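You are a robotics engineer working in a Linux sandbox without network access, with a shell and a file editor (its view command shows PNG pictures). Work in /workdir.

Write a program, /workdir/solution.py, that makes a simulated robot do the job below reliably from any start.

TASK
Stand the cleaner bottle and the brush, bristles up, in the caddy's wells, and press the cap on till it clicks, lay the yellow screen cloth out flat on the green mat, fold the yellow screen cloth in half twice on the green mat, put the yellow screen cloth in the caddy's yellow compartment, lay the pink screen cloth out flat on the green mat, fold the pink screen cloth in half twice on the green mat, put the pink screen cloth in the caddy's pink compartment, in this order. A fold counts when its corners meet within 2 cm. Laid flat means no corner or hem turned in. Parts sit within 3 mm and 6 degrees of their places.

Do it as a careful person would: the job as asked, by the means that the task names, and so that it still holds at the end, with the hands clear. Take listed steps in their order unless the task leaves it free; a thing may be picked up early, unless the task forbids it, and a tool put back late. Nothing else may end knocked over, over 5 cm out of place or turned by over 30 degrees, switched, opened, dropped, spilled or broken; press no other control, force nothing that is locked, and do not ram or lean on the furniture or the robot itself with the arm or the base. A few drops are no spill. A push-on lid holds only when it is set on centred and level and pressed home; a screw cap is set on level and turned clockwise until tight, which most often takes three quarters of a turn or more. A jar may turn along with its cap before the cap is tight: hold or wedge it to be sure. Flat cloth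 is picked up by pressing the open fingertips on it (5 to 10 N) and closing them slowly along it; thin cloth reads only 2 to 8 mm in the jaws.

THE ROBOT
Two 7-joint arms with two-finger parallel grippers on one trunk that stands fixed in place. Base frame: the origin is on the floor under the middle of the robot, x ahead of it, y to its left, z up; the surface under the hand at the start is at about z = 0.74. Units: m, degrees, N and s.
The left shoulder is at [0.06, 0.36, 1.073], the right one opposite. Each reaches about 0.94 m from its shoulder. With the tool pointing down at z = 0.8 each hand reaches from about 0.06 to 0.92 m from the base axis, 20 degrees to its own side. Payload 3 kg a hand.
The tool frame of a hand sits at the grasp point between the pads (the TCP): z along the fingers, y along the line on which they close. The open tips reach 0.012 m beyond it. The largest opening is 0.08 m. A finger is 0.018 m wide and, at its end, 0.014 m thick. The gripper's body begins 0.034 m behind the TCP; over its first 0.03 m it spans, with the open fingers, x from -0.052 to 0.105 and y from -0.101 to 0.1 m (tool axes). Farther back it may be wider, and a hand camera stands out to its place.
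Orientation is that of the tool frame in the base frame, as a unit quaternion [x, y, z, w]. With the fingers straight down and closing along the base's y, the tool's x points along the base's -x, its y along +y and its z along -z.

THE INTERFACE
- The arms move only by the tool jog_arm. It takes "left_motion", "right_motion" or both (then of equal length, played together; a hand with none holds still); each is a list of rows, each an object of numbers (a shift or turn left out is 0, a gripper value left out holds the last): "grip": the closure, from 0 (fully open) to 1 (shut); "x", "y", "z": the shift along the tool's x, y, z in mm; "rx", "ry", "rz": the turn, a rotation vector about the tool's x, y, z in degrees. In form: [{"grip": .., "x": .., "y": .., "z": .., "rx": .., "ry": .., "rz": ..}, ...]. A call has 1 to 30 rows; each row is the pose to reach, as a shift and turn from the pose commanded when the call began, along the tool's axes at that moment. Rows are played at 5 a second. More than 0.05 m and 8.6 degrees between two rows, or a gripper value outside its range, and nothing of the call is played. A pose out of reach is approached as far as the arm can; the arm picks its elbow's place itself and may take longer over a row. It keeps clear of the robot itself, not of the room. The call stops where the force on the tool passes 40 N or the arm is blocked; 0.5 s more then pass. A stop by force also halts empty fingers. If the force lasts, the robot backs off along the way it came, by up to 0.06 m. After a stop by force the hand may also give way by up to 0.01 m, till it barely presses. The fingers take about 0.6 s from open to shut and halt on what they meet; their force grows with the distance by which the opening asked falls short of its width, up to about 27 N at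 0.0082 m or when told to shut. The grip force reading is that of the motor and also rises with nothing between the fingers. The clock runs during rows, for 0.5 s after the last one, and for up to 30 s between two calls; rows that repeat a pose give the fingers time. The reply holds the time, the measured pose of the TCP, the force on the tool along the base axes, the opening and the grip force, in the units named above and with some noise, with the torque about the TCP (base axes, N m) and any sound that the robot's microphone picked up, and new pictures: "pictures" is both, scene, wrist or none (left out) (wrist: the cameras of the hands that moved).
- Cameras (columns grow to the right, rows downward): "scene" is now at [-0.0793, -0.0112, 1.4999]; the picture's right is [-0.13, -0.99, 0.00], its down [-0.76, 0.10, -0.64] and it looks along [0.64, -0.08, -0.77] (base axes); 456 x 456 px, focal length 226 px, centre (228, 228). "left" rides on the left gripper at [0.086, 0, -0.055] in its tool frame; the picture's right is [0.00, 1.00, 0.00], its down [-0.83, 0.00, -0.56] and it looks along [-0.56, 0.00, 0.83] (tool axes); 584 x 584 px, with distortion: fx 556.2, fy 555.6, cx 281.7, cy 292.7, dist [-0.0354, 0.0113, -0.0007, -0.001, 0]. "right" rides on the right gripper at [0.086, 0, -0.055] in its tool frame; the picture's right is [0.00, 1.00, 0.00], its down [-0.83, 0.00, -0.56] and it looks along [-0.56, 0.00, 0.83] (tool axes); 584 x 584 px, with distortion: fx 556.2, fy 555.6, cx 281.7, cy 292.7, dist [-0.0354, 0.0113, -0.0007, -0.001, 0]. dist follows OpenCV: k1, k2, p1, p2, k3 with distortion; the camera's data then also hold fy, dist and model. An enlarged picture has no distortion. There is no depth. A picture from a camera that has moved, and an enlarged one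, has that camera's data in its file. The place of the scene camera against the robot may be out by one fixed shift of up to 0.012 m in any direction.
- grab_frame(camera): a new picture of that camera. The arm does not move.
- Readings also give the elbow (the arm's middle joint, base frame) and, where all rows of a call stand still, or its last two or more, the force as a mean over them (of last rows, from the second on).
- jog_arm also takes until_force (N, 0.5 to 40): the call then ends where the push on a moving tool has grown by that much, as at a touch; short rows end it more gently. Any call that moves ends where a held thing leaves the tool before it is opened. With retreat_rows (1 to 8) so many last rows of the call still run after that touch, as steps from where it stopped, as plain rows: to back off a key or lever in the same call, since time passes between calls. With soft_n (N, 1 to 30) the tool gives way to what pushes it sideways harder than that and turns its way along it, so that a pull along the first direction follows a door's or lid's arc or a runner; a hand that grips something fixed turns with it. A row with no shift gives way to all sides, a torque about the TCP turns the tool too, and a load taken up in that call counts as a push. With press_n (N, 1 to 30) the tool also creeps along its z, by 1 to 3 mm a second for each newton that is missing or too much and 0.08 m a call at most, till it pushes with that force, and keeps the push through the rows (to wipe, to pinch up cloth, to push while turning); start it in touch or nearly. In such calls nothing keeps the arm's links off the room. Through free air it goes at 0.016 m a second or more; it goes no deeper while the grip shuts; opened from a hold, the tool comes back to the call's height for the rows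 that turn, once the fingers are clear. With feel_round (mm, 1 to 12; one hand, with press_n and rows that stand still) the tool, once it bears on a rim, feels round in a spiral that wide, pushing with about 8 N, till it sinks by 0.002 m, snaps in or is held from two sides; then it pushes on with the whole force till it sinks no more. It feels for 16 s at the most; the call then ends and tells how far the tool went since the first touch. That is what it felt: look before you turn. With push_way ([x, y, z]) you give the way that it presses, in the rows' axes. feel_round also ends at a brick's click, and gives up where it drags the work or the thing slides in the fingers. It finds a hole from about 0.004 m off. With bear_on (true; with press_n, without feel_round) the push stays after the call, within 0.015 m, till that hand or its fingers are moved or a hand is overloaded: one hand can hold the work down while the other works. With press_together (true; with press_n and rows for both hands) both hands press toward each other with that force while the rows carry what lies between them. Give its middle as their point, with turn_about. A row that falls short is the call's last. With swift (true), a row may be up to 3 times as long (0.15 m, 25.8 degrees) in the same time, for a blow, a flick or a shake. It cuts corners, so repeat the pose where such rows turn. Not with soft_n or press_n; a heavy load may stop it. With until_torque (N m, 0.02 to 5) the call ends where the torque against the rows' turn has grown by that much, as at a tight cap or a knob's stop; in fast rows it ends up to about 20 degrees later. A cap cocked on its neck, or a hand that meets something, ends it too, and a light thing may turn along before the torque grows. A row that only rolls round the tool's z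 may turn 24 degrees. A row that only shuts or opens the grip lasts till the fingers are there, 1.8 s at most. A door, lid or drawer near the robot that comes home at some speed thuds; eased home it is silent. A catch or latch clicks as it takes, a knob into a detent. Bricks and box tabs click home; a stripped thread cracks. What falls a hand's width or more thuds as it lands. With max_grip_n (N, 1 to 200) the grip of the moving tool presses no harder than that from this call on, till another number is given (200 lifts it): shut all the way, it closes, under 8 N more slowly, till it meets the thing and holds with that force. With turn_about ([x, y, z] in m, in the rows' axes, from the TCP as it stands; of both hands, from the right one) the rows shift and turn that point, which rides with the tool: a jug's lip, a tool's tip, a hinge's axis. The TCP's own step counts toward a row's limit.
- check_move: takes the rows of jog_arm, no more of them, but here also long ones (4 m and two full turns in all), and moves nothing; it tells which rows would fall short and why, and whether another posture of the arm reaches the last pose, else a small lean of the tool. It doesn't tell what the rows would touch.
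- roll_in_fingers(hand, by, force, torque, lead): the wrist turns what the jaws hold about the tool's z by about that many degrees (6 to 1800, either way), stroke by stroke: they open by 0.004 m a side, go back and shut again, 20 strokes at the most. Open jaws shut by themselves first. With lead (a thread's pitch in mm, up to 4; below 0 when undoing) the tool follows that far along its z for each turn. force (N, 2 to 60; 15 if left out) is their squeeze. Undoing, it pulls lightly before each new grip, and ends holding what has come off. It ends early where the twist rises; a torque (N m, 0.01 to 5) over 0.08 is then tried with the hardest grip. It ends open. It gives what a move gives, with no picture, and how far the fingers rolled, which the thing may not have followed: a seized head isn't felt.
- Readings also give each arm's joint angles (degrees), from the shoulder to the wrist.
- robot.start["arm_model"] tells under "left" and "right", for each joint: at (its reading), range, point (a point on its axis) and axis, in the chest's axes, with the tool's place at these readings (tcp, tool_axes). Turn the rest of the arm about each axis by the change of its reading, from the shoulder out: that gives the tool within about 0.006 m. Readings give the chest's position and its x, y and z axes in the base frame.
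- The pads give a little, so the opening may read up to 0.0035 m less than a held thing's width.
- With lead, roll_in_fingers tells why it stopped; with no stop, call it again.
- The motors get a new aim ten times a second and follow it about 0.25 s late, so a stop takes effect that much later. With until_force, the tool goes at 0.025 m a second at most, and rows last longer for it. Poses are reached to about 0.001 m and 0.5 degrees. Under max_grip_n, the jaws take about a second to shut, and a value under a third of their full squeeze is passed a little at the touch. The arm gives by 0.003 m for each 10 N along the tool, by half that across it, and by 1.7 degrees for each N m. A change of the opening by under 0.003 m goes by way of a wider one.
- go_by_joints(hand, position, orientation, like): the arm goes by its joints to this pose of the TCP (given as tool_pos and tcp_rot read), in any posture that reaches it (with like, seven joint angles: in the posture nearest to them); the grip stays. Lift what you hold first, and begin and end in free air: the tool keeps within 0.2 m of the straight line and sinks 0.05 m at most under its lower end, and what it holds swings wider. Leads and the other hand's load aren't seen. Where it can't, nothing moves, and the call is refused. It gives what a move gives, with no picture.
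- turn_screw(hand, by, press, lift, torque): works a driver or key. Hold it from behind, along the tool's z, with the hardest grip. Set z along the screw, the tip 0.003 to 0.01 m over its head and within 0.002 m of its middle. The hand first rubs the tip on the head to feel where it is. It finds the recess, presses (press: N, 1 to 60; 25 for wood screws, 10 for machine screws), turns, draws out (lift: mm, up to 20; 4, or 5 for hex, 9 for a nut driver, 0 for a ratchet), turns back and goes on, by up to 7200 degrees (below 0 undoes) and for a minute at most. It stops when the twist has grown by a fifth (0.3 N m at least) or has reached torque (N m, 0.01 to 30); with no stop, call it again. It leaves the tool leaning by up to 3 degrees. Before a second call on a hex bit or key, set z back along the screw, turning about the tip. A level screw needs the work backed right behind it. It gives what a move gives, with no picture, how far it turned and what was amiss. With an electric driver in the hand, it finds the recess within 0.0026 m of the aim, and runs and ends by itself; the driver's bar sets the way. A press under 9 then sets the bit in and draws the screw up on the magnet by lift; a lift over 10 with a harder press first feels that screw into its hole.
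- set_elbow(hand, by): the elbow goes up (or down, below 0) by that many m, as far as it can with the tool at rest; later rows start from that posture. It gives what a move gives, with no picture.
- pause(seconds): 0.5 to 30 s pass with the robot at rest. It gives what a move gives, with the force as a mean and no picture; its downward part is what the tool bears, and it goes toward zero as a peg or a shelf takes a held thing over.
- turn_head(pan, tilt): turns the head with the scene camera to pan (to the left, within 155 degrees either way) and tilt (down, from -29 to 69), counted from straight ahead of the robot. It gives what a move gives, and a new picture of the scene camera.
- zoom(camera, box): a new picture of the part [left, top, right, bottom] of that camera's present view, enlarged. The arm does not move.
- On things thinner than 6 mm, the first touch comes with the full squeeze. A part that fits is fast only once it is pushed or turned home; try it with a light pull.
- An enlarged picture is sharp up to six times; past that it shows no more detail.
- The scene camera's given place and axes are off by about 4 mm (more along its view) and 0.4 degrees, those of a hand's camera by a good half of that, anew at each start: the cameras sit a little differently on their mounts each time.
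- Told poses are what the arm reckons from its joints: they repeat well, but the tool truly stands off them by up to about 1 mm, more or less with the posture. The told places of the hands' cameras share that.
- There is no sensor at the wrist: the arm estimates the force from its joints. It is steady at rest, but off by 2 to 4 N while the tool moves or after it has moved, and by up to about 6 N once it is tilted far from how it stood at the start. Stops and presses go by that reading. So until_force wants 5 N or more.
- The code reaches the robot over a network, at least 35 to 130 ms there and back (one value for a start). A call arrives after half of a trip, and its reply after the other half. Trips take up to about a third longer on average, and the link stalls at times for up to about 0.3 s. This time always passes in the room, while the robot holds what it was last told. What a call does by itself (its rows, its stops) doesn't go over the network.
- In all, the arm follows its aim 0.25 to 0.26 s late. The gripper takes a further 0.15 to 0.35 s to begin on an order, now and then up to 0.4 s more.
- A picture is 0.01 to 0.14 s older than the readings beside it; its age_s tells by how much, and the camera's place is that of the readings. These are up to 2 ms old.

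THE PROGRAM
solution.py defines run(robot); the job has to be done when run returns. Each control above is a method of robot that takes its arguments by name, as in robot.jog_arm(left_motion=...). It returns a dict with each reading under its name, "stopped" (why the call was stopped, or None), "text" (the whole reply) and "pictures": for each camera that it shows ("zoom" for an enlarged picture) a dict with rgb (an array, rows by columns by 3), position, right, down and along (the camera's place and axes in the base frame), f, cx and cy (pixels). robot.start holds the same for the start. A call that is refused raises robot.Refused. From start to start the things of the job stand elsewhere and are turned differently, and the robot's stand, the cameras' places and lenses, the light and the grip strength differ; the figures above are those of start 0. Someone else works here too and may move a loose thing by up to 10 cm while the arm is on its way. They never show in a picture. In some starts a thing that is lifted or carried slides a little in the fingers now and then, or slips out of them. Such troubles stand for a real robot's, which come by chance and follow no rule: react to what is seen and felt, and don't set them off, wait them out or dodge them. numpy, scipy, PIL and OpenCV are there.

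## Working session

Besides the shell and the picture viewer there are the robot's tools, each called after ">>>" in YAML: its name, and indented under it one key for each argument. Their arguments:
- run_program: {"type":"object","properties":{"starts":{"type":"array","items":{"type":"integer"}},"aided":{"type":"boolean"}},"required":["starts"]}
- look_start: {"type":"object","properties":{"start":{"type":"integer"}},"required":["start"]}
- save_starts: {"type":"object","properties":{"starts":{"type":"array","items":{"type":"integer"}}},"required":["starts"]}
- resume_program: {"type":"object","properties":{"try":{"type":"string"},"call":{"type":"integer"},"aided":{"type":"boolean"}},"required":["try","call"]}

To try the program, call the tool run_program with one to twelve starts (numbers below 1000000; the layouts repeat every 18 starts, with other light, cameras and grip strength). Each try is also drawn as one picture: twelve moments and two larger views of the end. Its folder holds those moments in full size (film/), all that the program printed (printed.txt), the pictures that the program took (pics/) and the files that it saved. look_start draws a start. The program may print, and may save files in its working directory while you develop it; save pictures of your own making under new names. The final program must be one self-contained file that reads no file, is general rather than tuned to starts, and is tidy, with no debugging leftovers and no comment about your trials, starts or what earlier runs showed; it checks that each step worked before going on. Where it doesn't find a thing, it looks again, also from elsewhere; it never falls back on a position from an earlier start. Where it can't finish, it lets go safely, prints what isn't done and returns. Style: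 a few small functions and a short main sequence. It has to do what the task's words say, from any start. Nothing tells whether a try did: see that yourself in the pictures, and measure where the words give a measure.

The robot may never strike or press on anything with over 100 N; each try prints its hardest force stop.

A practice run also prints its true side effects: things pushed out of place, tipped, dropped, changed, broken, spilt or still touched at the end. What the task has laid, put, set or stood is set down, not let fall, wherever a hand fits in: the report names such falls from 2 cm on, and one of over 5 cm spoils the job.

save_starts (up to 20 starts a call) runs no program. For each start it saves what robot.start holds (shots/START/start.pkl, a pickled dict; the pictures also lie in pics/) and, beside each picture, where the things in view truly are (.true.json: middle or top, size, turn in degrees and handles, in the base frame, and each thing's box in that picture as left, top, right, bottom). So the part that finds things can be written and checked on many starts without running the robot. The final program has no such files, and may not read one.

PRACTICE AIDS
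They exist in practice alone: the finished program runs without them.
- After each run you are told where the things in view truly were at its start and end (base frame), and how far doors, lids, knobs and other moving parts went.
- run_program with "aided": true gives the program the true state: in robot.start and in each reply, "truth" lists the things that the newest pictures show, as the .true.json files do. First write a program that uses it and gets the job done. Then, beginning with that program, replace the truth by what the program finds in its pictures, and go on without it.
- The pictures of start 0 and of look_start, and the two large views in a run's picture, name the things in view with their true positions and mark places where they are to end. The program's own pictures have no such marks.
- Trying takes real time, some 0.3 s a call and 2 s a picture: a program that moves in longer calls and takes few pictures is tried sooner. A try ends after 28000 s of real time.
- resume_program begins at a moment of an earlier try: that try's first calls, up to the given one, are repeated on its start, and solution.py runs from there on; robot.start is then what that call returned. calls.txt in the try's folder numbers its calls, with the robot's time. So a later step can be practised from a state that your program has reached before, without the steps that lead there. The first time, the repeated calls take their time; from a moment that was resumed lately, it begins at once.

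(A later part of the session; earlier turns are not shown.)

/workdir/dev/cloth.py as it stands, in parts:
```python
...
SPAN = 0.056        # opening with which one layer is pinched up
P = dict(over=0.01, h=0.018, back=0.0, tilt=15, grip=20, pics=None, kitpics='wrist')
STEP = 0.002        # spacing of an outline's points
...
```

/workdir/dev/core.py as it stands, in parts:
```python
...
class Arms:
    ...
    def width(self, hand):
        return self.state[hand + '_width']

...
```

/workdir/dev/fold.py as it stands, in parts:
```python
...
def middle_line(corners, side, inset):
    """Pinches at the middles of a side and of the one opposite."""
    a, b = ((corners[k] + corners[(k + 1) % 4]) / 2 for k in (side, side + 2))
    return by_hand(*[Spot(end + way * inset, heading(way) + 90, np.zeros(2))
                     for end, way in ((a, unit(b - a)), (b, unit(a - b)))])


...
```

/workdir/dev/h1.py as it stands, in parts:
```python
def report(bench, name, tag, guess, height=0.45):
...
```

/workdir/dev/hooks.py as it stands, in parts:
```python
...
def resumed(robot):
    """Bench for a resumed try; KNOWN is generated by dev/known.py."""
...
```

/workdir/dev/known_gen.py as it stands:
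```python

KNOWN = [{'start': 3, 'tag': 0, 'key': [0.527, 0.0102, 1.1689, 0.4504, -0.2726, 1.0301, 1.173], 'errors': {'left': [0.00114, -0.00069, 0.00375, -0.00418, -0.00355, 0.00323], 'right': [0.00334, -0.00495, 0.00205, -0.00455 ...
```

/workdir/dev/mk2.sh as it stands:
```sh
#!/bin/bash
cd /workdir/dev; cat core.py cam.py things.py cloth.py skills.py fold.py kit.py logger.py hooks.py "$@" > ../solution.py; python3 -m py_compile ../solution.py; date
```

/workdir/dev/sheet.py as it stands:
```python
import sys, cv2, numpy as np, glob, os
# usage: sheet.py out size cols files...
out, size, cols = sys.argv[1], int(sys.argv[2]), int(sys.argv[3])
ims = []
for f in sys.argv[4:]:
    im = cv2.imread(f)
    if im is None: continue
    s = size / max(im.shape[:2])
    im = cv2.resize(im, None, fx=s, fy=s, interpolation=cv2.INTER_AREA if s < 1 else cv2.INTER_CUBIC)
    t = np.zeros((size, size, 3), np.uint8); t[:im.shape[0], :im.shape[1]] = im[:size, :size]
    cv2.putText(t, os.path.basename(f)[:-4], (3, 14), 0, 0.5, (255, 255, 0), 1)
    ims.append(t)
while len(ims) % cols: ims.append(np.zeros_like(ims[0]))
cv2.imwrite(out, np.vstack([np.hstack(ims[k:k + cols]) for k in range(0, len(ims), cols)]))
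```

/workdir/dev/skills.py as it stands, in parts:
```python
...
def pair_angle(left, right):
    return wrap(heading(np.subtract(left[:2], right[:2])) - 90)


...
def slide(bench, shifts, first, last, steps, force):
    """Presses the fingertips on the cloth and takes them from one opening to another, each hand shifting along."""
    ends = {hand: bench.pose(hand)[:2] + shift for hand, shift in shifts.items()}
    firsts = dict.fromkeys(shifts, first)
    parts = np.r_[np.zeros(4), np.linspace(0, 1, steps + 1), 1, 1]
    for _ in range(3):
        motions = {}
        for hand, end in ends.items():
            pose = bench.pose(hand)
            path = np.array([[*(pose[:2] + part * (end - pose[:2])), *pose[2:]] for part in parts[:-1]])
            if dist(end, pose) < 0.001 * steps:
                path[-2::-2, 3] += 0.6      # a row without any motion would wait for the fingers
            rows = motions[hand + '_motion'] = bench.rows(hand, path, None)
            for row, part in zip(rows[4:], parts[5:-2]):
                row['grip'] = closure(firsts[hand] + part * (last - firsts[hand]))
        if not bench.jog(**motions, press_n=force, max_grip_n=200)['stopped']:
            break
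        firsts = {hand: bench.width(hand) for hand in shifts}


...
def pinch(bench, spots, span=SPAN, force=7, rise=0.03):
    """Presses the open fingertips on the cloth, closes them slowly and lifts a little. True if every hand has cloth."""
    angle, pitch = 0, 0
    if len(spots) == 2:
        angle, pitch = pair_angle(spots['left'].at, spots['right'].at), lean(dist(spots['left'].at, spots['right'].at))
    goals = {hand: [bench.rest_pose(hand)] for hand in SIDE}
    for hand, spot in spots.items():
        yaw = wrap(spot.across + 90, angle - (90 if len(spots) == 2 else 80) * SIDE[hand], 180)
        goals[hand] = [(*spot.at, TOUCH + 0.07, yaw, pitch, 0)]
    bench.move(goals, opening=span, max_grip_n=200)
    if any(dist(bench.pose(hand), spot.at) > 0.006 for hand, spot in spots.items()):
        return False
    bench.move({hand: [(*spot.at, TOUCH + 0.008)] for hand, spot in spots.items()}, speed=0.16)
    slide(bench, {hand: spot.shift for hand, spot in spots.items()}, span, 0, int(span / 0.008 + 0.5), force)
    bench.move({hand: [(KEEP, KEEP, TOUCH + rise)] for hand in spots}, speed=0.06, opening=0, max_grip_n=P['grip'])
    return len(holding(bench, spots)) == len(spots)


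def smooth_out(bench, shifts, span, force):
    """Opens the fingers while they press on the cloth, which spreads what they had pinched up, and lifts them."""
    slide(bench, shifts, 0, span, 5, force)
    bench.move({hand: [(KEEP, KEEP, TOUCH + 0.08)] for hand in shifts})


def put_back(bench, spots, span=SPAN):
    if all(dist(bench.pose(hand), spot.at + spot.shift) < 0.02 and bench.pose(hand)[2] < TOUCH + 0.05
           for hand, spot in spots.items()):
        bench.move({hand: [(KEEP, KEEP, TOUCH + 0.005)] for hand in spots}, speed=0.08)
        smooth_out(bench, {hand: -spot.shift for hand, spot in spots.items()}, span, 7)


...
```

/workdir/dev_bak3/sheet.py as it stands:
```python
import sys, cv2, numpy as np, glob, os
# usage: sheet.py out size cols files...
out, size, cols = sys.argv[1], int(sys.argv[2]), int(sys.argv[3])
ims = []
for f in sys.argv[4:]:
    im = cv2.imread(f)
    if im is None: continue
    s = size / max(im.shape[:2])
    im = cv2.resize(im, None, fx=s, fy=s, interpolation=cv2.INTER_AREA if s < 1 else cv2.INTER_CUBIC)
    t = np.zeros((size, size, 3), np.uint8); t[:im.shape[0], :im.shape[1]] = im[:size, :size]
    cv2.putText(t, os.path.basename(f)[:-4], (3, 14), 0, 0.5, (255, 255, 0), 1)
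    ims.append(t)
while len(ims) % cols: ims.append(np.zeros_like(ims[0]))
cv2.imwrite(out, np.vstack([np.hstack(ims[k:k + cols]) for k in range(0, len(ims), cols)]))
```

View /workdir/runs/026_start3/film.png

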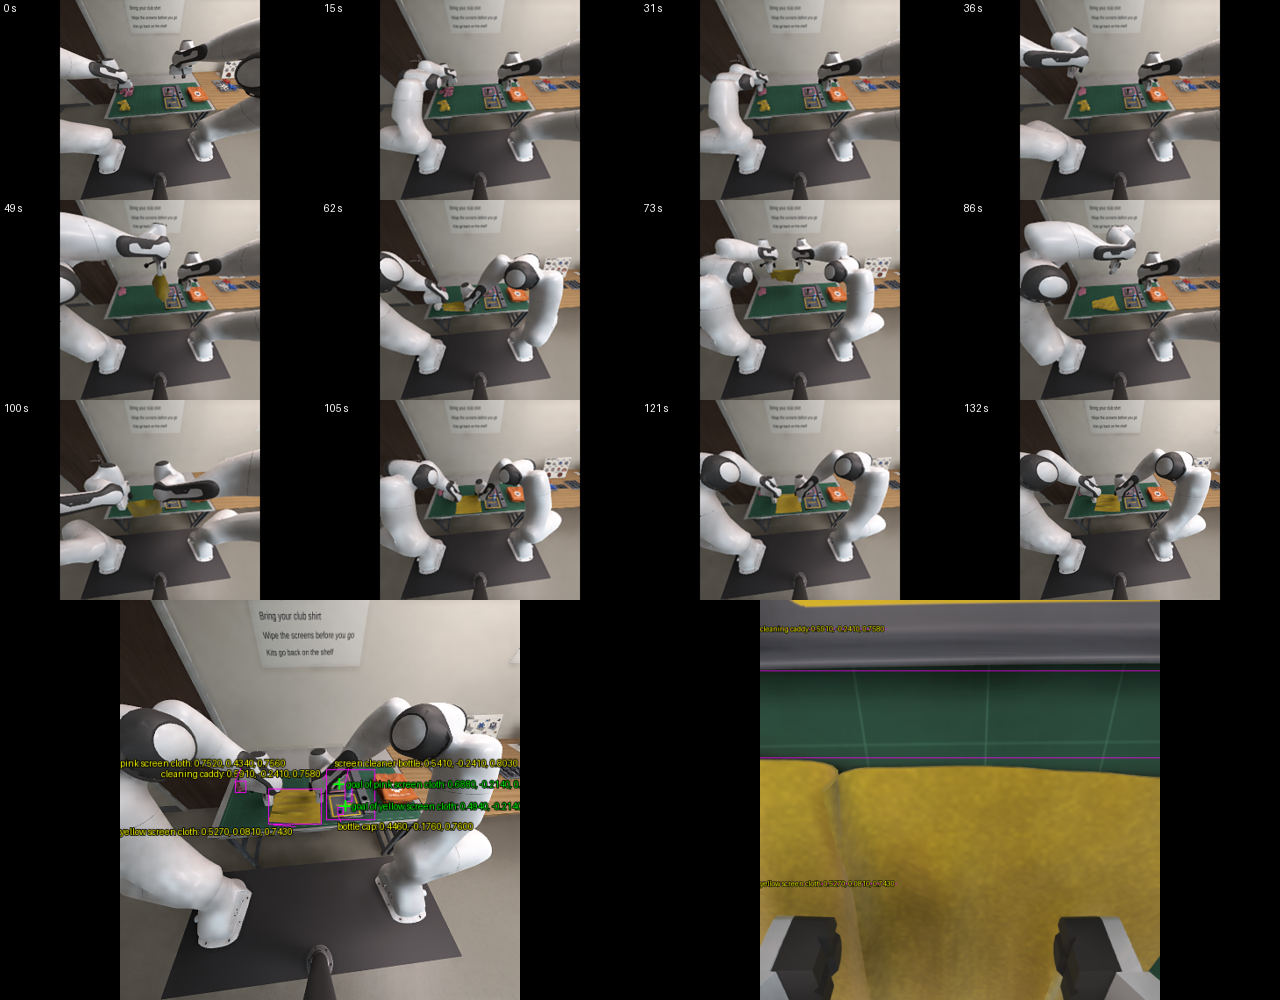

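```bash
cd /workdir; cat > dev/an2.py <<'EOF'
import json,sys,glob,numpy as np
from scipy.spatial.transform import Rotation as Rot
def ang(r,h):
    t=Rot.from_quat(r[h+'_tcp_rot'])*Rot.from_quat([0,1,0,0]).inv(); y,p,ro=t.as_euler('ZYX',degrees=True); return y,-p,ro
rows=[]
for d in sorted(sum([glob.glob(f'runs/{r}_start*') for r in sys.argv[1:]],[])):
    try: L=[json.loads(l) for l in open(d+'/log.jsonl')]
    except: continue
    act=''; R=[]
    for e in L:
        if 'note' in e:
            if e['note'].startswith('act'): act=e['note'][4:]
        elif 'left_tool_pos' in e['reply']: e['act']=act; R.append(e)
    for i in range(1,len(R)-1):
        e=R[i]; a=e['args']
        if 'press_n' not in a: continue
        for h in ('left','right'):
            if h+'_motion' not in a: continue
            b,r,n=R[i-1]['reply'],e['reply'],R[i+1]['reply']
            if b[h+'_width']<0.03 or r[h+'_width']>0.03 and not r['stopped']: continue
            rows.append((d[5:],e['n'],e['act'][:10],h[0],round(b[h+'_width']*1000),round(ang(b,h)[2],2),round(ang(r,h)[2],2),round(ang(r,h)[1],1),round(r[h+'_tool_pos'][2]*1000-740,1),r[h+'_ft_force'][2],r[h+'_width']*1000,n[h+'_width']*1000,bool(r['stopped'])))
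ok=[r for r in rows if r[-2]>0.9]; bad=[r for r in rows if r[-2]<=0.9]
print(len(ok),len(bad))
for nm,S in (('ok',ok),('bad',bad)):
    A=np.array([r[5:10] for r in S],float); print(nm,'abs roll before',np.abs(A[:,0]).mean().round(2),'after',np.abs(A[:,1]).mean().round(2),'z',A[:,3].mean().round(1),'F',A[:,4].mean().round(1), 'p90 roll',np.percentile(np.abs(A[:,0]),90))
for r in bad: print(r)
EOF
python3 dev/an2.py 024 026
```

```text
213 15
ok abs roll before 0.16 after 0.23 z 14.7 F 6.9 p90 roll 0.34
bad abs roll before 0.11 after 0.16 z 15.8 F 5.9 p90 roll 0.24
('024_start0', 85, '8 c2.4 V0', 'r', 56, np.float64(0.24), np.float64(0.01), np.float64(0.2), 14.6, 6.8, 0.0, 0.0, False)
('024_start1', 99, '9 c2.4 V3', 'r', 56, np.float64(0.01), np.float64(-0.15), np.float64(0.3), 13.8, 7.1, 0.0, 0.0, False)
('024_start13', 120, '11 c1.3 V1', 'l', 56, np.float64(0.0), np.float64(0.0), np.float64(-0.0), 13.8, 6.5, 0.0, 0.0, False)
('024_start13', 128, '12 c2.3 V2', 'l', 56, np.float64(-0.32), np.float64(-0.16), np.float64(-0.2), 14.1, 7.7, 0.0, 0.0, False)
('024_start14', 68, '7 h0.3 V0', 'l', 56, np.float64(0.05), np.float64(-0.32), np.float64(14.0), 17.1, 5.0, 0.0, 0.0, False)
('024_start14', 76, '8 h0.3 V1', 'l', 56, np.float64(-0.04), np.float64(-0.23), np.float64(13.6), 16.8, 6.6, 0.0, 0.0, False)
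('024_start2', 99, '10 drag', 'l', 56, np.float64(0.08), np.float64(0.0), np.float64(-0.0), 12.5, 1.7, 21.8, 0.0, True)
('024_start6', 47, '5 drag', 'l', 56, np.float64(0.1), np.float64(0.15), np.float64(-0.3), 19.4, 7.0, 0.0, 0.0, False)
('024_start6', 127, '13 h0.3 V6', 'r', 56, np.float64(0.01), np.float64(0.02), np.float64(0.8), 15.3, 6.6, 0.0, 0.0, False)
('024_start6', 135, '14 h0.3 V7', 'r', 55, np.float64(-0.0), np.float64(-0.05), np.float64(0.1), 15.2, 6.1, 0.0, 0.0, False)
('024_start7', 27, '3 h0.7 V7', 'r', 56, np.float64(-0.16), np.float64(-0.41), np.float64(0.2), 15.0, 5.6, 0.0, 0.0, False)
('024_start7', 35, '4 c0.9 V0', 'r', 56, np.float64(0.24), np.float64(-0.1), np.float64(0.2), 15.1, 5.7, 0.0, 0.0, False)
('024_start7', 77, '8 h0.2 V4', 'l', 56, np.float64(0.2), np.float64(0.31), np.float64(9.5), 25.7, 0.8, 0.0, 0.0, False)
('024_start7', 120, '12 c2.3 V0', 'l', 56, np.float64(-0.07), np.float64(-0.15), np.float64(0.3), 14.9, 6.5, 0.0, 0.0, False)
('026_start3', 4, '0 flat', 'r', 60, np.float64(-0.16), np.float64(-0.41), np.float64(-0.1), 14.2, 8.3, 0.0, 0.0, False)
```

```bash
cd /workdir/dev; python3 - <<'EOF'
s = open('skills.py').read()
s = s.replace("span, 0, int(span / 0.008 + 0.5), force)", "span, 0, int(span / P['step'] + 0.5), force)")
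s = s.replace("press_n=force, max_grip_n=200)['stopped']:", "press_n=force, max_grip_n=200, **({'pictures': 'wrist'} if P.get('slidepics') else {}))['stopped']:")
s = s.replace("slide(bench, shifts, 0, span, 5, force)", "slide(bench, shifts, 0, span, P['opensteps'], force)")
open('skills.py', 'w').write(s)
s = open('cloth.py').read()
s = s.replace("P = dict(", "P = dict(step=0.008, opensteps=5, ")
open('cloth.py', 'w').write(s)
s = open('h1.py').read()
open('rep.py', 'w').write(s[:s.index('def run')])
EOF
cat > h2.py <<'EOF'

def run(robot):
    robot, bench, start, tag = resumed(robot)
    P['slidepics'] = True
    Q = report(bench, 'yellow', 'flat', (0.53, 0.08), 0.52)
    for span, step, force, osteps in ((0.06, 0.0035, 8, 15), (0.066, 0.0035, 10, 15), (0.06, 0.008, 8, 15), (0.06, 0.008, 8, 5)):
        P.update(step=step, opensteps=osteps)
        lines = [middle_line(Q, side, 0.016) for side in (0, 1)]
        spots = min(lines, key=lambda s: abs(pair_angle(s['left'].at, s['right'].at)))
        pinch(bench, spots, span, force, 0.012)
        print(span, step, force, 'w', bench.width('left'), bench.width('right'))
        put_back(bench, spots, span)
        Q = report(bench, 'yellow', 'after', Q.mean(0), 0.52)
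EOF
./mk2.sh known_gen.py rep.py h2.py
```

```text
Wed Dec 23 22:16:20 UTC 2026
```

>>> resume_program:
  try: "runs/024_start3"
  call: 47
  aided: true

```text
start 3: the program ran to its end; ended at 195 s after 33 calls; force stops 0; side effects: none; picture: runs/027_start3/film.png
truly, at the start (base frame, m): cleaning caddy middle [0.591, -0.241, 0.758], turned -90.0 degrees; screen cleaner bottle middle [0.541, -0.241, 0.803], turned -90.0 degrees; dusting brush middle [0.641, -0.181, 0.791], turned -90.0 degrees; bottle cap middle [0.446, -0.176, 0.76], turned 90.0 degrees; yellow screen cloth middle [0.489, 0.358, 0.758], its own corners [[0.429, 0.288, 0.741], [0.477, 0.364, 0.741], [0.534, 0.458, 0.741], [0.571, 0.385, 0.753]], 21% lying open; green mat top [0.607, -0.075, 0.74], turned -90.0 degrees; caddy's yellow compartment top [0.494, -0.214, 0.744], turned -90.0 degrees; pink screen cloth middle [0.725, 0.354, 0.761], its own corners [[0.634, 0.305, 0.741], [0.67, 0.413, 0.742], [0.682, 0.453, 0.769], [0.799, 0.278, 0.767]], 27% lying open; caddy's pink compartment top [0.688, -0.214, 0.744], turned -90.0 degrees; orange t-shirt middle [0.57, -0.547, 0.793], its own corners (two of the hem, then the upper outer ends) [[0.691, -0.526, 0.795], [0.687, -0.591, 0.79], [0.6, -0.618, 0.791], [0.605, -0.475, 0.793]], the middle of its top edge [0.696, -0.547, 0.789], 28% lying open; folded orange t-shirt middle [0.58, -0.553, 0.771], turned -89.0 degrees; folded orange t-shirt middle [0.588, -0.548, 0.75], turned -91.0 degrees
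truly, at the end (base frame, m): cleaning caddy middle [0.591, -0.241, 0.758], turned -90.0 degrees; screen cleaner bottle middle [0.541, -0.241, 0.803], turned -90.0 degrees; dusting brush middle [0.645, -0.179, 0.791], turned -107.0 degrees; bottle cap middle [0.446, -0.176, 0.76], turned 90.0 degrees; yellow screen cloth middle [0.519, 0.081, 0.742], its own corners [[0.639, -0.086, 0.741], [0.347, -0.033, 0.741], [0.437, 0.248, 0.741], [0.678, 0.204, 0.741]], 94% lying open; green mat top [0.607, -0.075, 0.74], turned -90.0 degrees; caddy's yellow compartment top [0.494, -0.214, 0.744], turned -90.0 degrees; pink screen cloth middle [0.752, 0.434, 0.756], its own corners [[0.713, 0.381, 0.741], [0.729, 0.419, 0.741], [0.765, 0.501, 0.743], [0.765, 0.44, 0.798]], 17% lying open; caddy's pink compartment top [0.688, -0.214, 0.744], turned -90.0 degrees; orange t-shirt middle [0.57, -0.547, 0.793], its own corners (two of the hem, then the upper outer ends) [[0.691, -0.526, 0.795], [0.687, -0.591, 0.79], [0.6, -0.618, 0.791], [0.605, -0.475, 0.793]], the middle of its top edge [0.696, -0.547, 0.789], 28% lying open; folded orange t-shirt middle [0.58, -0.553, 0.771], turned -89.0 degrees; folded orange t-shirt middle [0.588, -0.548, 0.75], turned -91.0 degrees
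flat [290, 292, 292, 294, 409, 416] z [1.0, 1.0, 1.0, 1.0] sides [290.0, 292.0, 298.0, 291.0] misfit 6 open 0.99 t 118.5
0.06 0.0035 8 w 0.0027 0.0026
after [259, 292, 296, 297, 401, 407] z [1.0, 1.0, 1.0, 1.0] sides [301.0, 295.0, 263.0, 297.0] misfit 8 open 0.96 t 138.7
0.066 0.0035 10 w 0.0026 0.0025
after [264, 292, 294, 297, 398, 412] z [1.0, 1.0, 1.0, 1.0] sides [299.0, 295.0, 269.0, 297.0] misfit 9 open 0.97 t 159.2
0.06 0.008 8 w 0.0027 0.0026
after [234, 293, 296, 297, 389, 403] z [1.0, 1.0, 1.0, 1.0] sides [304.0, 298.0, 243.0, 293.0] misfit 13 open 0.93 t 177.5
0.06 0.008 8 w 0.0026 0.0026
after [245, 293, 295, 297, 390, 407] z [1.0, 1.0, 1.0, 1.0] sides [306.0, 296.0, 252.0, 295.0] misfit 13 open 0.94 t 194.9
```

```bash
cd /workdir; ls runs/027_start3/pics | grep png | tr '\n' ' '; P=runs/027_start3/pics; python3 dev/sheet.py view/a.png 300 5 runs/027_start3/o[0-4].jpg $(ls $P/*.png | sed -n '3,6p;9,12p;15,18p;21,24p')
```

```text
066_left.png 066_right.png 067_left.png 067_right.png 071_left.png 071_right.png 075_left.png 075_right.png 078_left.png 078_right.png 081_left.png 081_right.png 085_left.png 085_right.png 088_left.png 088_right.png 091_left.png 091_right.png 095_left.png 095_right.png 097_left.png 097_right.png 101_left.png 101_right.png 105_left.png 105_right.png 107_left.png 107_right.png 
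```

View /workdir/view/a.png

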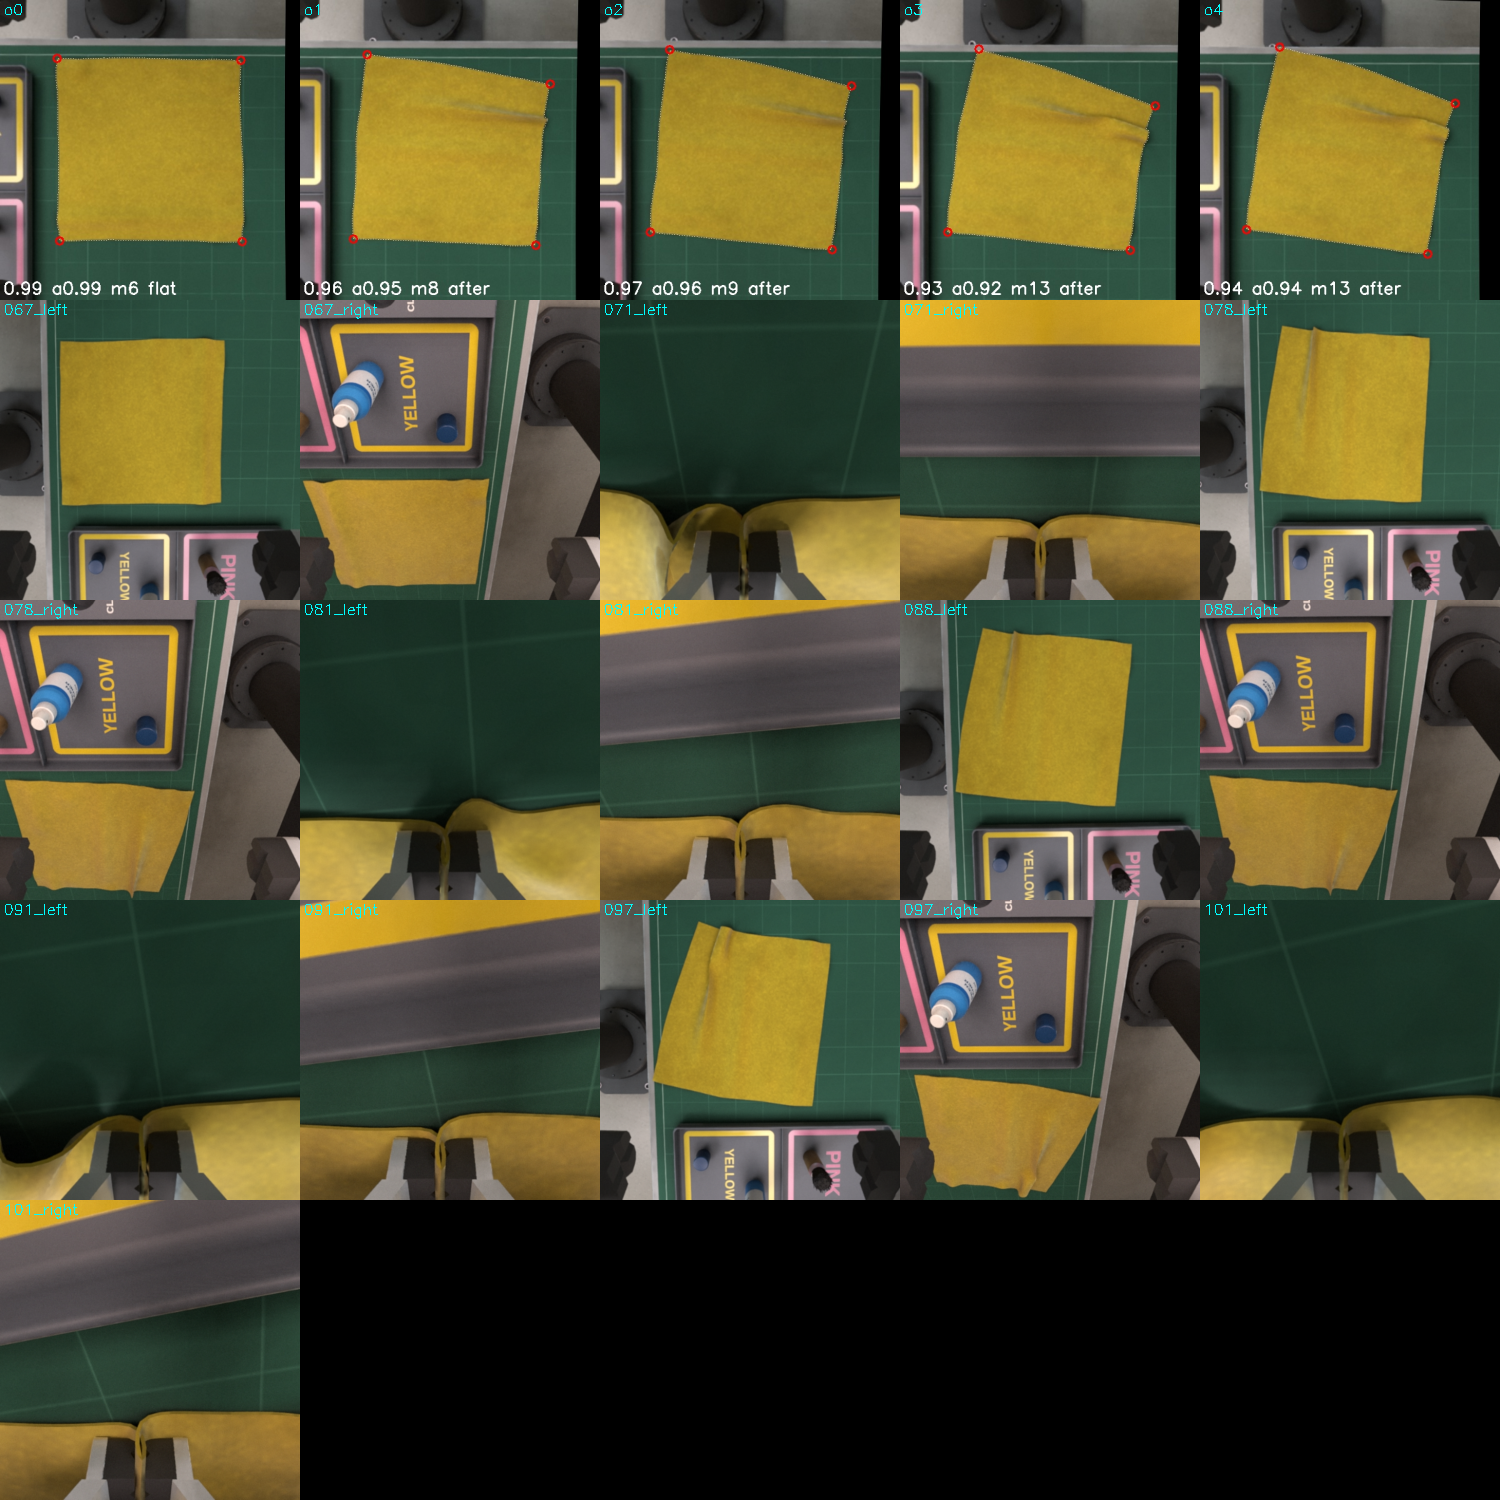

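```bash
cd /workdir; cat > dev/an3.py <<'EOF'
import json,sys,glob,numpy as np
from scipy.spatial.transform import Rotation as Rot
def ang(r,h):
    t=Rot.from_quat(r[h+'_tcp_rot'])*Rot.from_quat([0,1,0,0]).inv(); y,p,ro=t.as_euler('ZYX',degrees=True); return y,-p,ro
L=[json.loads(l) for l in open(sys.argv[1]+'/log.jsonl')]
a,b=int(sys.argv[2]),int(sys.argv[3])
for e in L:
    if 'reply' not in e or not a<=e['n']<=b or 'left_tool_pos' not in e['reply']: continue
    r=e['reply']; s=f"{e['n']:3} {'P' if 'press_n' in e['args'] else ' '}"
    if r['left_tool_pos'][2]>0.85 and r['right_tool_pos'][2]>0.85: continue
    for h in ('left','right'):
        R=Rot.from_quat(r[h+'_tcp_rot']); T=R.inv().apply(r[h+'_wrist_torque']); F=R.inv().apply(r[h+'_ft_force']); y,p,ro=ang(r,h)
        s+=f" | z{r[h+'_tool_pos'][2]*1000-740:5.1f} w{r[h+'_width']*1000:4.0f} y{y:6.1f} p{p:5.2f} r{ro:5.2f} Tx{T[0]:5.2f} Ty{T[1]:5.2f} Fy{F[1]:4.1f} Fz{F[2]:4.1f}"
    print(s)
EOF
python3 dev/an3.py runs/026_start3 0 10; python3 dev/an3.py runs/027_start3 0 40; grep -o '"left_tcp_rot": [^]]*]' runs/027_start3/log.jsonl | head -3; sed -n 8p runs/027_start3/log.jsonl | cut -c1-1500
```

```text
  2   | z 82.0 w  60 y -91.0 p 0.25 r-0.40 Tx 0.15 Ty-0.06 Fy 0.6 Fz-0.1 | z 82.4 w  60 y  89.1 p-0.16 r-0.00 Tx 0.08 Ty-0.19 Fy 1.6 Fz 0.1
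  3   | z 20.9 w  60 y -91.0 p 0.25 r-0.40 Tx 0.03 Ty-0.21 Fy 0.1 Fz-0.2 | z 21.0 w  60 y  89.1 p 0.00 r-0.16 Tx-0.24 Ty-0.15 Fy-0.3 Fz-1.4
  4 P | z 13.9 w   4 y -91.0 p 0.00 r-0.32 Tx 0.12 Ty 0.06 Fy-0.9 Fz-5.0 | z 14.2 w   0 y  89.5 p-0.08 r-0.41 Tx-0.21 Ty-0.14 Fy 0.4 Fz-8.3
  5   | z 22.3 w   3 y -91.3 p 0.08 r-0.24 Tx 0.17 Ty-0.26 Fy 0.6 Fz-1.1 | z 20.7 w   0 y  89.5 p-0.32 r-0.16 Tx-0.10 Ty-0.04 Fy-0.1 Fz 0.1
  6   | z 15.7 w   3 y -91.3 p 0.08 r-0.24 Tx 0.13 Ty-0.05 Fy 0.2 Fz-0.9 | z 14.3 w   0 y  89.5 p-0.32 r-0.16 Tx-0.36 Ty 0.00 Fy-0.6 Fz-4.5
  7 P | z 14.1 w  60 y -90.9 p-0.00 r 0.00 Tx-0.05 Ty 0.02 Fy-1.1 Fz-5.7 | z 14.3 w  59 y  89.2 p 0.16 r 0.00 Tx-0.35 Ty 0.16 Fy-1.3 Fz-5.5
  8   | z 90.1 w  60 y -90.9 p 0.00 r-0.16 Tx 0.01 Ty 0.04 Fy-0.8 Fz-0.6 | z 90.1 w  60 y  89.1 p-0.00 r 0.00 Tx 0.02 Ty 0.19 Fy 1.6 Fz-0.5
  2   | z 82.6 w  60 y -90.9 p 0.08 r-0.08 Tx 0.16 Ty-0.06 Fy 0.7 Fz-0.1 | z 81.8 w  60 y  89.4 p-0.08 r-0.08 Tx 0.19 Ty-0.21 Fy 2.4 Fz 0.6
  3   | z 20.3 w  60 y -90.9 p 0.00 r-0.16 Tx 0.02 Ty-0.16 Fy 0.3 Fz 0.3 | z 20.7 w  60 y  89.4 p-0.08 r-0.08 Tx-0.21 Ty-0.05 Fy-0.9 Fz-0.5
  4 P | z 14.0 w   3 y -91.0 p-0.08 r-0.08 Tx 0.07 Ty-0.12 Fy-1.6 Fz-9.2 | z 14.0 w   3 y  89.6 p 0.16 r-0.32 Tx-0.22 Ty 0.05 Fy-1.3 Fz-6.2
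  5   | z 21.3 w   3 y -90.9 p 0.16 r-0.16 Tx 0.05 Ty-0.06 Fy-0.1 Fz-1.2 | z 21.2 w   3 y  89.2 p 0.16 r-0.32 Tx-0.14 Ty-0.08 Fy-0.2 Fz-0.2
  6   | z 15.1 w   3 y -90.9 p 0.16 r-0.16 Tx-0.02 Ty-0.12 Fy-0.8 Fz-1.4 | z 14.5 w   3 y  89.2 p 0.16 r-0.32 Tx-0.36 Ty 0.13 Fy-0.6 Fz-2.0
  7 P | z 13.9 w  59 y -91.0 p 0.16 r 0.00 Tx 0.10 Ty-0.08 Fy 0.4 Fz-7.5 | z 14.0 w  60 y  89.4 p 0.00 r-0.16 Tx-0.06 Ty-0.31 Fy 0.9 Fz-6.4
  8   | z 89.8 w  60 y -91.0 p 0.08 r-0.24 Tx-0.03 Ty-0.12 Fy-0.6 Fz-1.2 | z 88.7 w  60 y  89.4 p-0.08 r-0.24 Tx-0.29 Ty 0.13 Fy-1.7 Fz-0.4
 10   | z 83.8 w  66 y -96.2 p-0.32 r-0.02 Tx 0.23 Ty-0.06 Fy 0.6 Fz-1.7 | z 84.1 w  66 y  83.7 p 0.17 r-0.15 Tx-0.19 Ty 0.05 Fy 0.8 Fz 0.5
 11   | z 21.7 w  66 y -96.2 p-0.32 r-0.02 Tx 0.03 Ty-0.23 Fy-0.2 Fz-2.0 | z 22.6 w  66 y  83.7 p 0.26 r-0.23 Tx-0.01 Ty-0.09 Fy 2.4 Fz-1.4
 12 P | z 13.9 w   3 y -96.2 p 0.14 r 0.49 Tx-0.05 Ty-0.30 Fy-0.8 Fz-9.3 | z 14.0 w   3 y  83.9 p 0.26 r-0.23 Tx-0.23 Ty-0.12 Fy 0.4 Fz-10.5
 13   | z 19.8 w   3 y -96.1 p-0.02 r 0.32 Tx-0.09 Ty-0.24 Fy-0.7 Fz-0.2 | z 19.5 w   2 y  83.9 p 0.25 r-0.07 Tx-0.19 Ty-0.04 Fy 0.7 Fz-0.7
 14   | z 14.0 w   3 y -96.2 p 0.06 r 0.41 Tx 0.05 Ty-0.06 Fy 0.2 Fz-5.3 | z 14.0 w   3 y  83.9 p 0.25 r-0.07 Tx-0.22 Ty 0.03 Fy 0.7 Fz-5.9
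 15 P | z 13.9 w  66 y -95.9 p-0.09 r 0.08 Tx 0.10 Ty-0.22 Fy-2.3 Fz-10.2 | z 14.1 w  65 y  84.0 p 0.49 r-0.14 Tx-0.29 Ty 0.21 Fy-0.4 Fz-9.5
 16   | z 89.3 w  66 y -96.0 p-0.09 r 0.08 Tx-0.21 Ty-0.05 Fy-0.4 Fz-0.3 | z 88.8 w  66 y  83.5 p 0.09 r-0.08 Tx-0.18 Ty-0.04 Fy-0.2 Fz-0.1
 18   | z 82.8 w  60 y -98.6 p-0.10 r 0.24 Tx 0.03 Ty-0.23 Fy-0.3 Fz-0.3 | z 81.8 w  60 y  81.1 p-0.32 r-0.03 Tx-0.20 Ty 0.07 Fy 0.0 Fz 0.5
 19   | z 20.3 w  60 y -98.6 p-0.10 r 0.24 Tx-0.10 Ty-0.20 Fy-0.7 Fz-0.7 | z 19.9 w  60 y  81.1 p-0.32 r-0.03 Tx-0.15 Ty-0.06 Fy 0.1 Fz-1.0
 20 P | z 13.9 w   3 y -98.3 p-0.00 r 0.00 Tx-0.00 Ty-0.10 Fy-0.4 Fz-7.4 | z 14.2 w   3 y  81.6 p-0.07 r-0.09 Tx-0.22 Ty 0.07 Fy 0.4 Fz-9.7
 21   | z 22.0 w   3 y -98.6 p-0.00 r 0.00 Tx-0.08 Ty 0.02 Fy 0.2 Fz-1.2 | z 20.7 w   3 y  81.0 p 0.01 r-0.16 Tx-0.11 Ty-0.03 Fy 0.7 Fz 0.9
 22   | z 15.5 w   3 y -98.6 p-0.00 r 0.00 Tx 0.07 Ty-0.16 Fy 0.0 Fz-1.7 | z 14.3 w   3 y  81.0 p 0.01 r-0.16 Tx-0.29 Ty 0.16 Fy 1.0 Fz-3.9
 23 P | z 13.8 w  59 y -98.3 p-0.25 r 0.06 Tx 0.07 Ty-0.12 Fy 0.7 Fz-7.1 | z 14.2 w  59 y  81.4 p 0.01 r-0.16 Tx-0.31 Ty-0.04 Fy-1.3 Fz-5.8
 24   | z 89.8 w  60 y -98.3 p-0.17 r 0.15 Tx 0.12 Ty 0.01 Fy 0.1 Fz-0.2 | z 90.2 w  60 y  81.5 p 0.01 r-0.16 Tx 0.06 Ty-0.24 Fy 1.4 Fz 1.7
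 26   | z 83.3 w  60 y-102.3 p-0.18 r 0.14 Tx-0.17 Ty-0.09 Fy-0.7 Fz-1.1 | z 83.3 w  60 y  77.9 p-0.16 r-0.02 Tx-0.14 Ty 0.09 Fy 0.1 Fz-0.8
 27   | z 21.3 w  60 y-102.3 p-0.18 r 0.14 Tx 0.04 Ty-0.10 Fy-0.1 Fz 0.2 | z 20.9 w  60 y  77.5 p-0.23 r-0.11 Tx-0.00 Ty-0.15 Fy 1.0 Fz-0.8
 28 P | z 14.0 w   3 y-102.2 p-0.12 r 0.39 Tx 0.03 Ty-0.21 Fy 0.3 Fz-7.2 | z 14.3 w   3 y  77.9 p 0.02 r-0.16 Tx-0.18 Ty-0.18 Fy-0.5 Fz-6.2
 29   | z 21.0 w   3 y-102.3 p-0.11 r 0.23 Tx 0.19 Ty-0.16 Fy 0.8 Fz-0.5 | z 20.8 w   3 y  77.9 p 0.02 r-0.16 Tx-0.18 Ty-0.12 Fy 1.2 Fz 0.5
 30   | z 14.2 w   3 y-102.2 p-0.11 r 0.23 Tx-0.22 Ty-0.23 Fy-1.2 Fz-1.2 | z 14.1 w   3 y  77.9 p 0.02 r-0.16 Tx-0.13 Ty-0.26 Fy 1.6 Fz-4.0
 31 P | z 14.1 w  60 y-102.3 p-0.09 r 0.07 Tx 0.22 Ty 0.03 Fy 1.1 Fz-6.4 | z 14.3 w  60 y  77.7 p-0.07 r-0.09 Tx-0.34 Ty 0.01 Fy-0.6 Fz-6.2
 32   | z 89.3 w  60 y-102.3 p-0.11 r 0.23 Tx-0.09 Ty-0.03 Fy 0.2 Fz-0.5 | z 89.3 w  60 y  77.7 p-0.07 r-0.09 Tx-0.35 Ty-0.02 Fy-1.5 Fz 1.3
"left_tcp_rot": [0.681, 0.684, 0.185, -0.183]
"left_tcp_rot": [0.713, 0.702, -0.001, 0.0]
"left_tcp_rot": [0.713, 0.702, -0.001, -0.001]
{"n": 4, "call": "jog_arm", "args": {"left_motion": [23, {"x": 0.0, "y": 0.0, "z": 0.0, "rx": 0.0, "ry": 0.0, "rz": 0.0}], "right_motion": [23, {"x": 0.0, "y": 0.0, "z": 0.0, "rx": 0.0, "ry": 0.0, "rz": 0.0}], "press_n": 8, "max_grip_n": 200, "pictures": "wrist"}, "reply": {"stopped": null, "text": "time: 127.4\nleft_tool_pos: [0.5251, 0.2042, 0.754]\nleft_tcp_rot: [0.713, 0.701, 0.0, -0.001]\nleft_ft_force: [-1.6, 0.4, 9.2]\nleft_wrist_torque: [-0.12, 0.07, -0.12]\nleft_width: 0.0029\nleft_finger_force: 10.7\nleft_joint angles: [17.2, 28.7, 1.0, 136.3, -2.1, 15.2, -70.8]\nleft_elbow: [0.2741, 0.292, 1.311]\nright_tool_pos: [0.5237, -0.0559, 0.754]\nright_tcp_rot: [-0.705, 0.71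, -0.001, 0.003]\nright_ft_force: [1.3, 0.8, 6.2]\nright_wrist_torque: [-0.05, 0.22, 0.02]\nright_width: 0.003\nright_finger_force: 5.4\nright_joint angles: [11.0, 37.0, 19.5, 122.5, -28.9, 24.5, -36.2]\nright_elbow: [0.3021, -0.285, 1.2792]\nleft joints allow a turn about the tool's z of: [180.0, -240.0]\nright joints allow a turn about the tool's z of: [210.0, -190.0]\nchest position: [-0.0001, -0.0, 1.0731]\nchest axes: [[1.0, 0.0, 0.0002], [0.0, 1.0, 0.0], [-0.0002, 0.0, 1.0]]\nhead pan, tilt: [-5.4, 50.1]\nstops so far: 2, the hardest at 40 N", "time": 127.4, "left_tool_pos": [0.5251, 0.2042, 0.754], "left_tcp_rot": [0.713, 0.701, 0.0, -0.001], "left_ft_force": [-1.6, 0.4, 9.2], "left_wrist_torque": [-0.12, 0.07, -0.12], "left_width": 0.0029, "left_finger_force": 10.7, "left_joint angles": [17.2, 2
```

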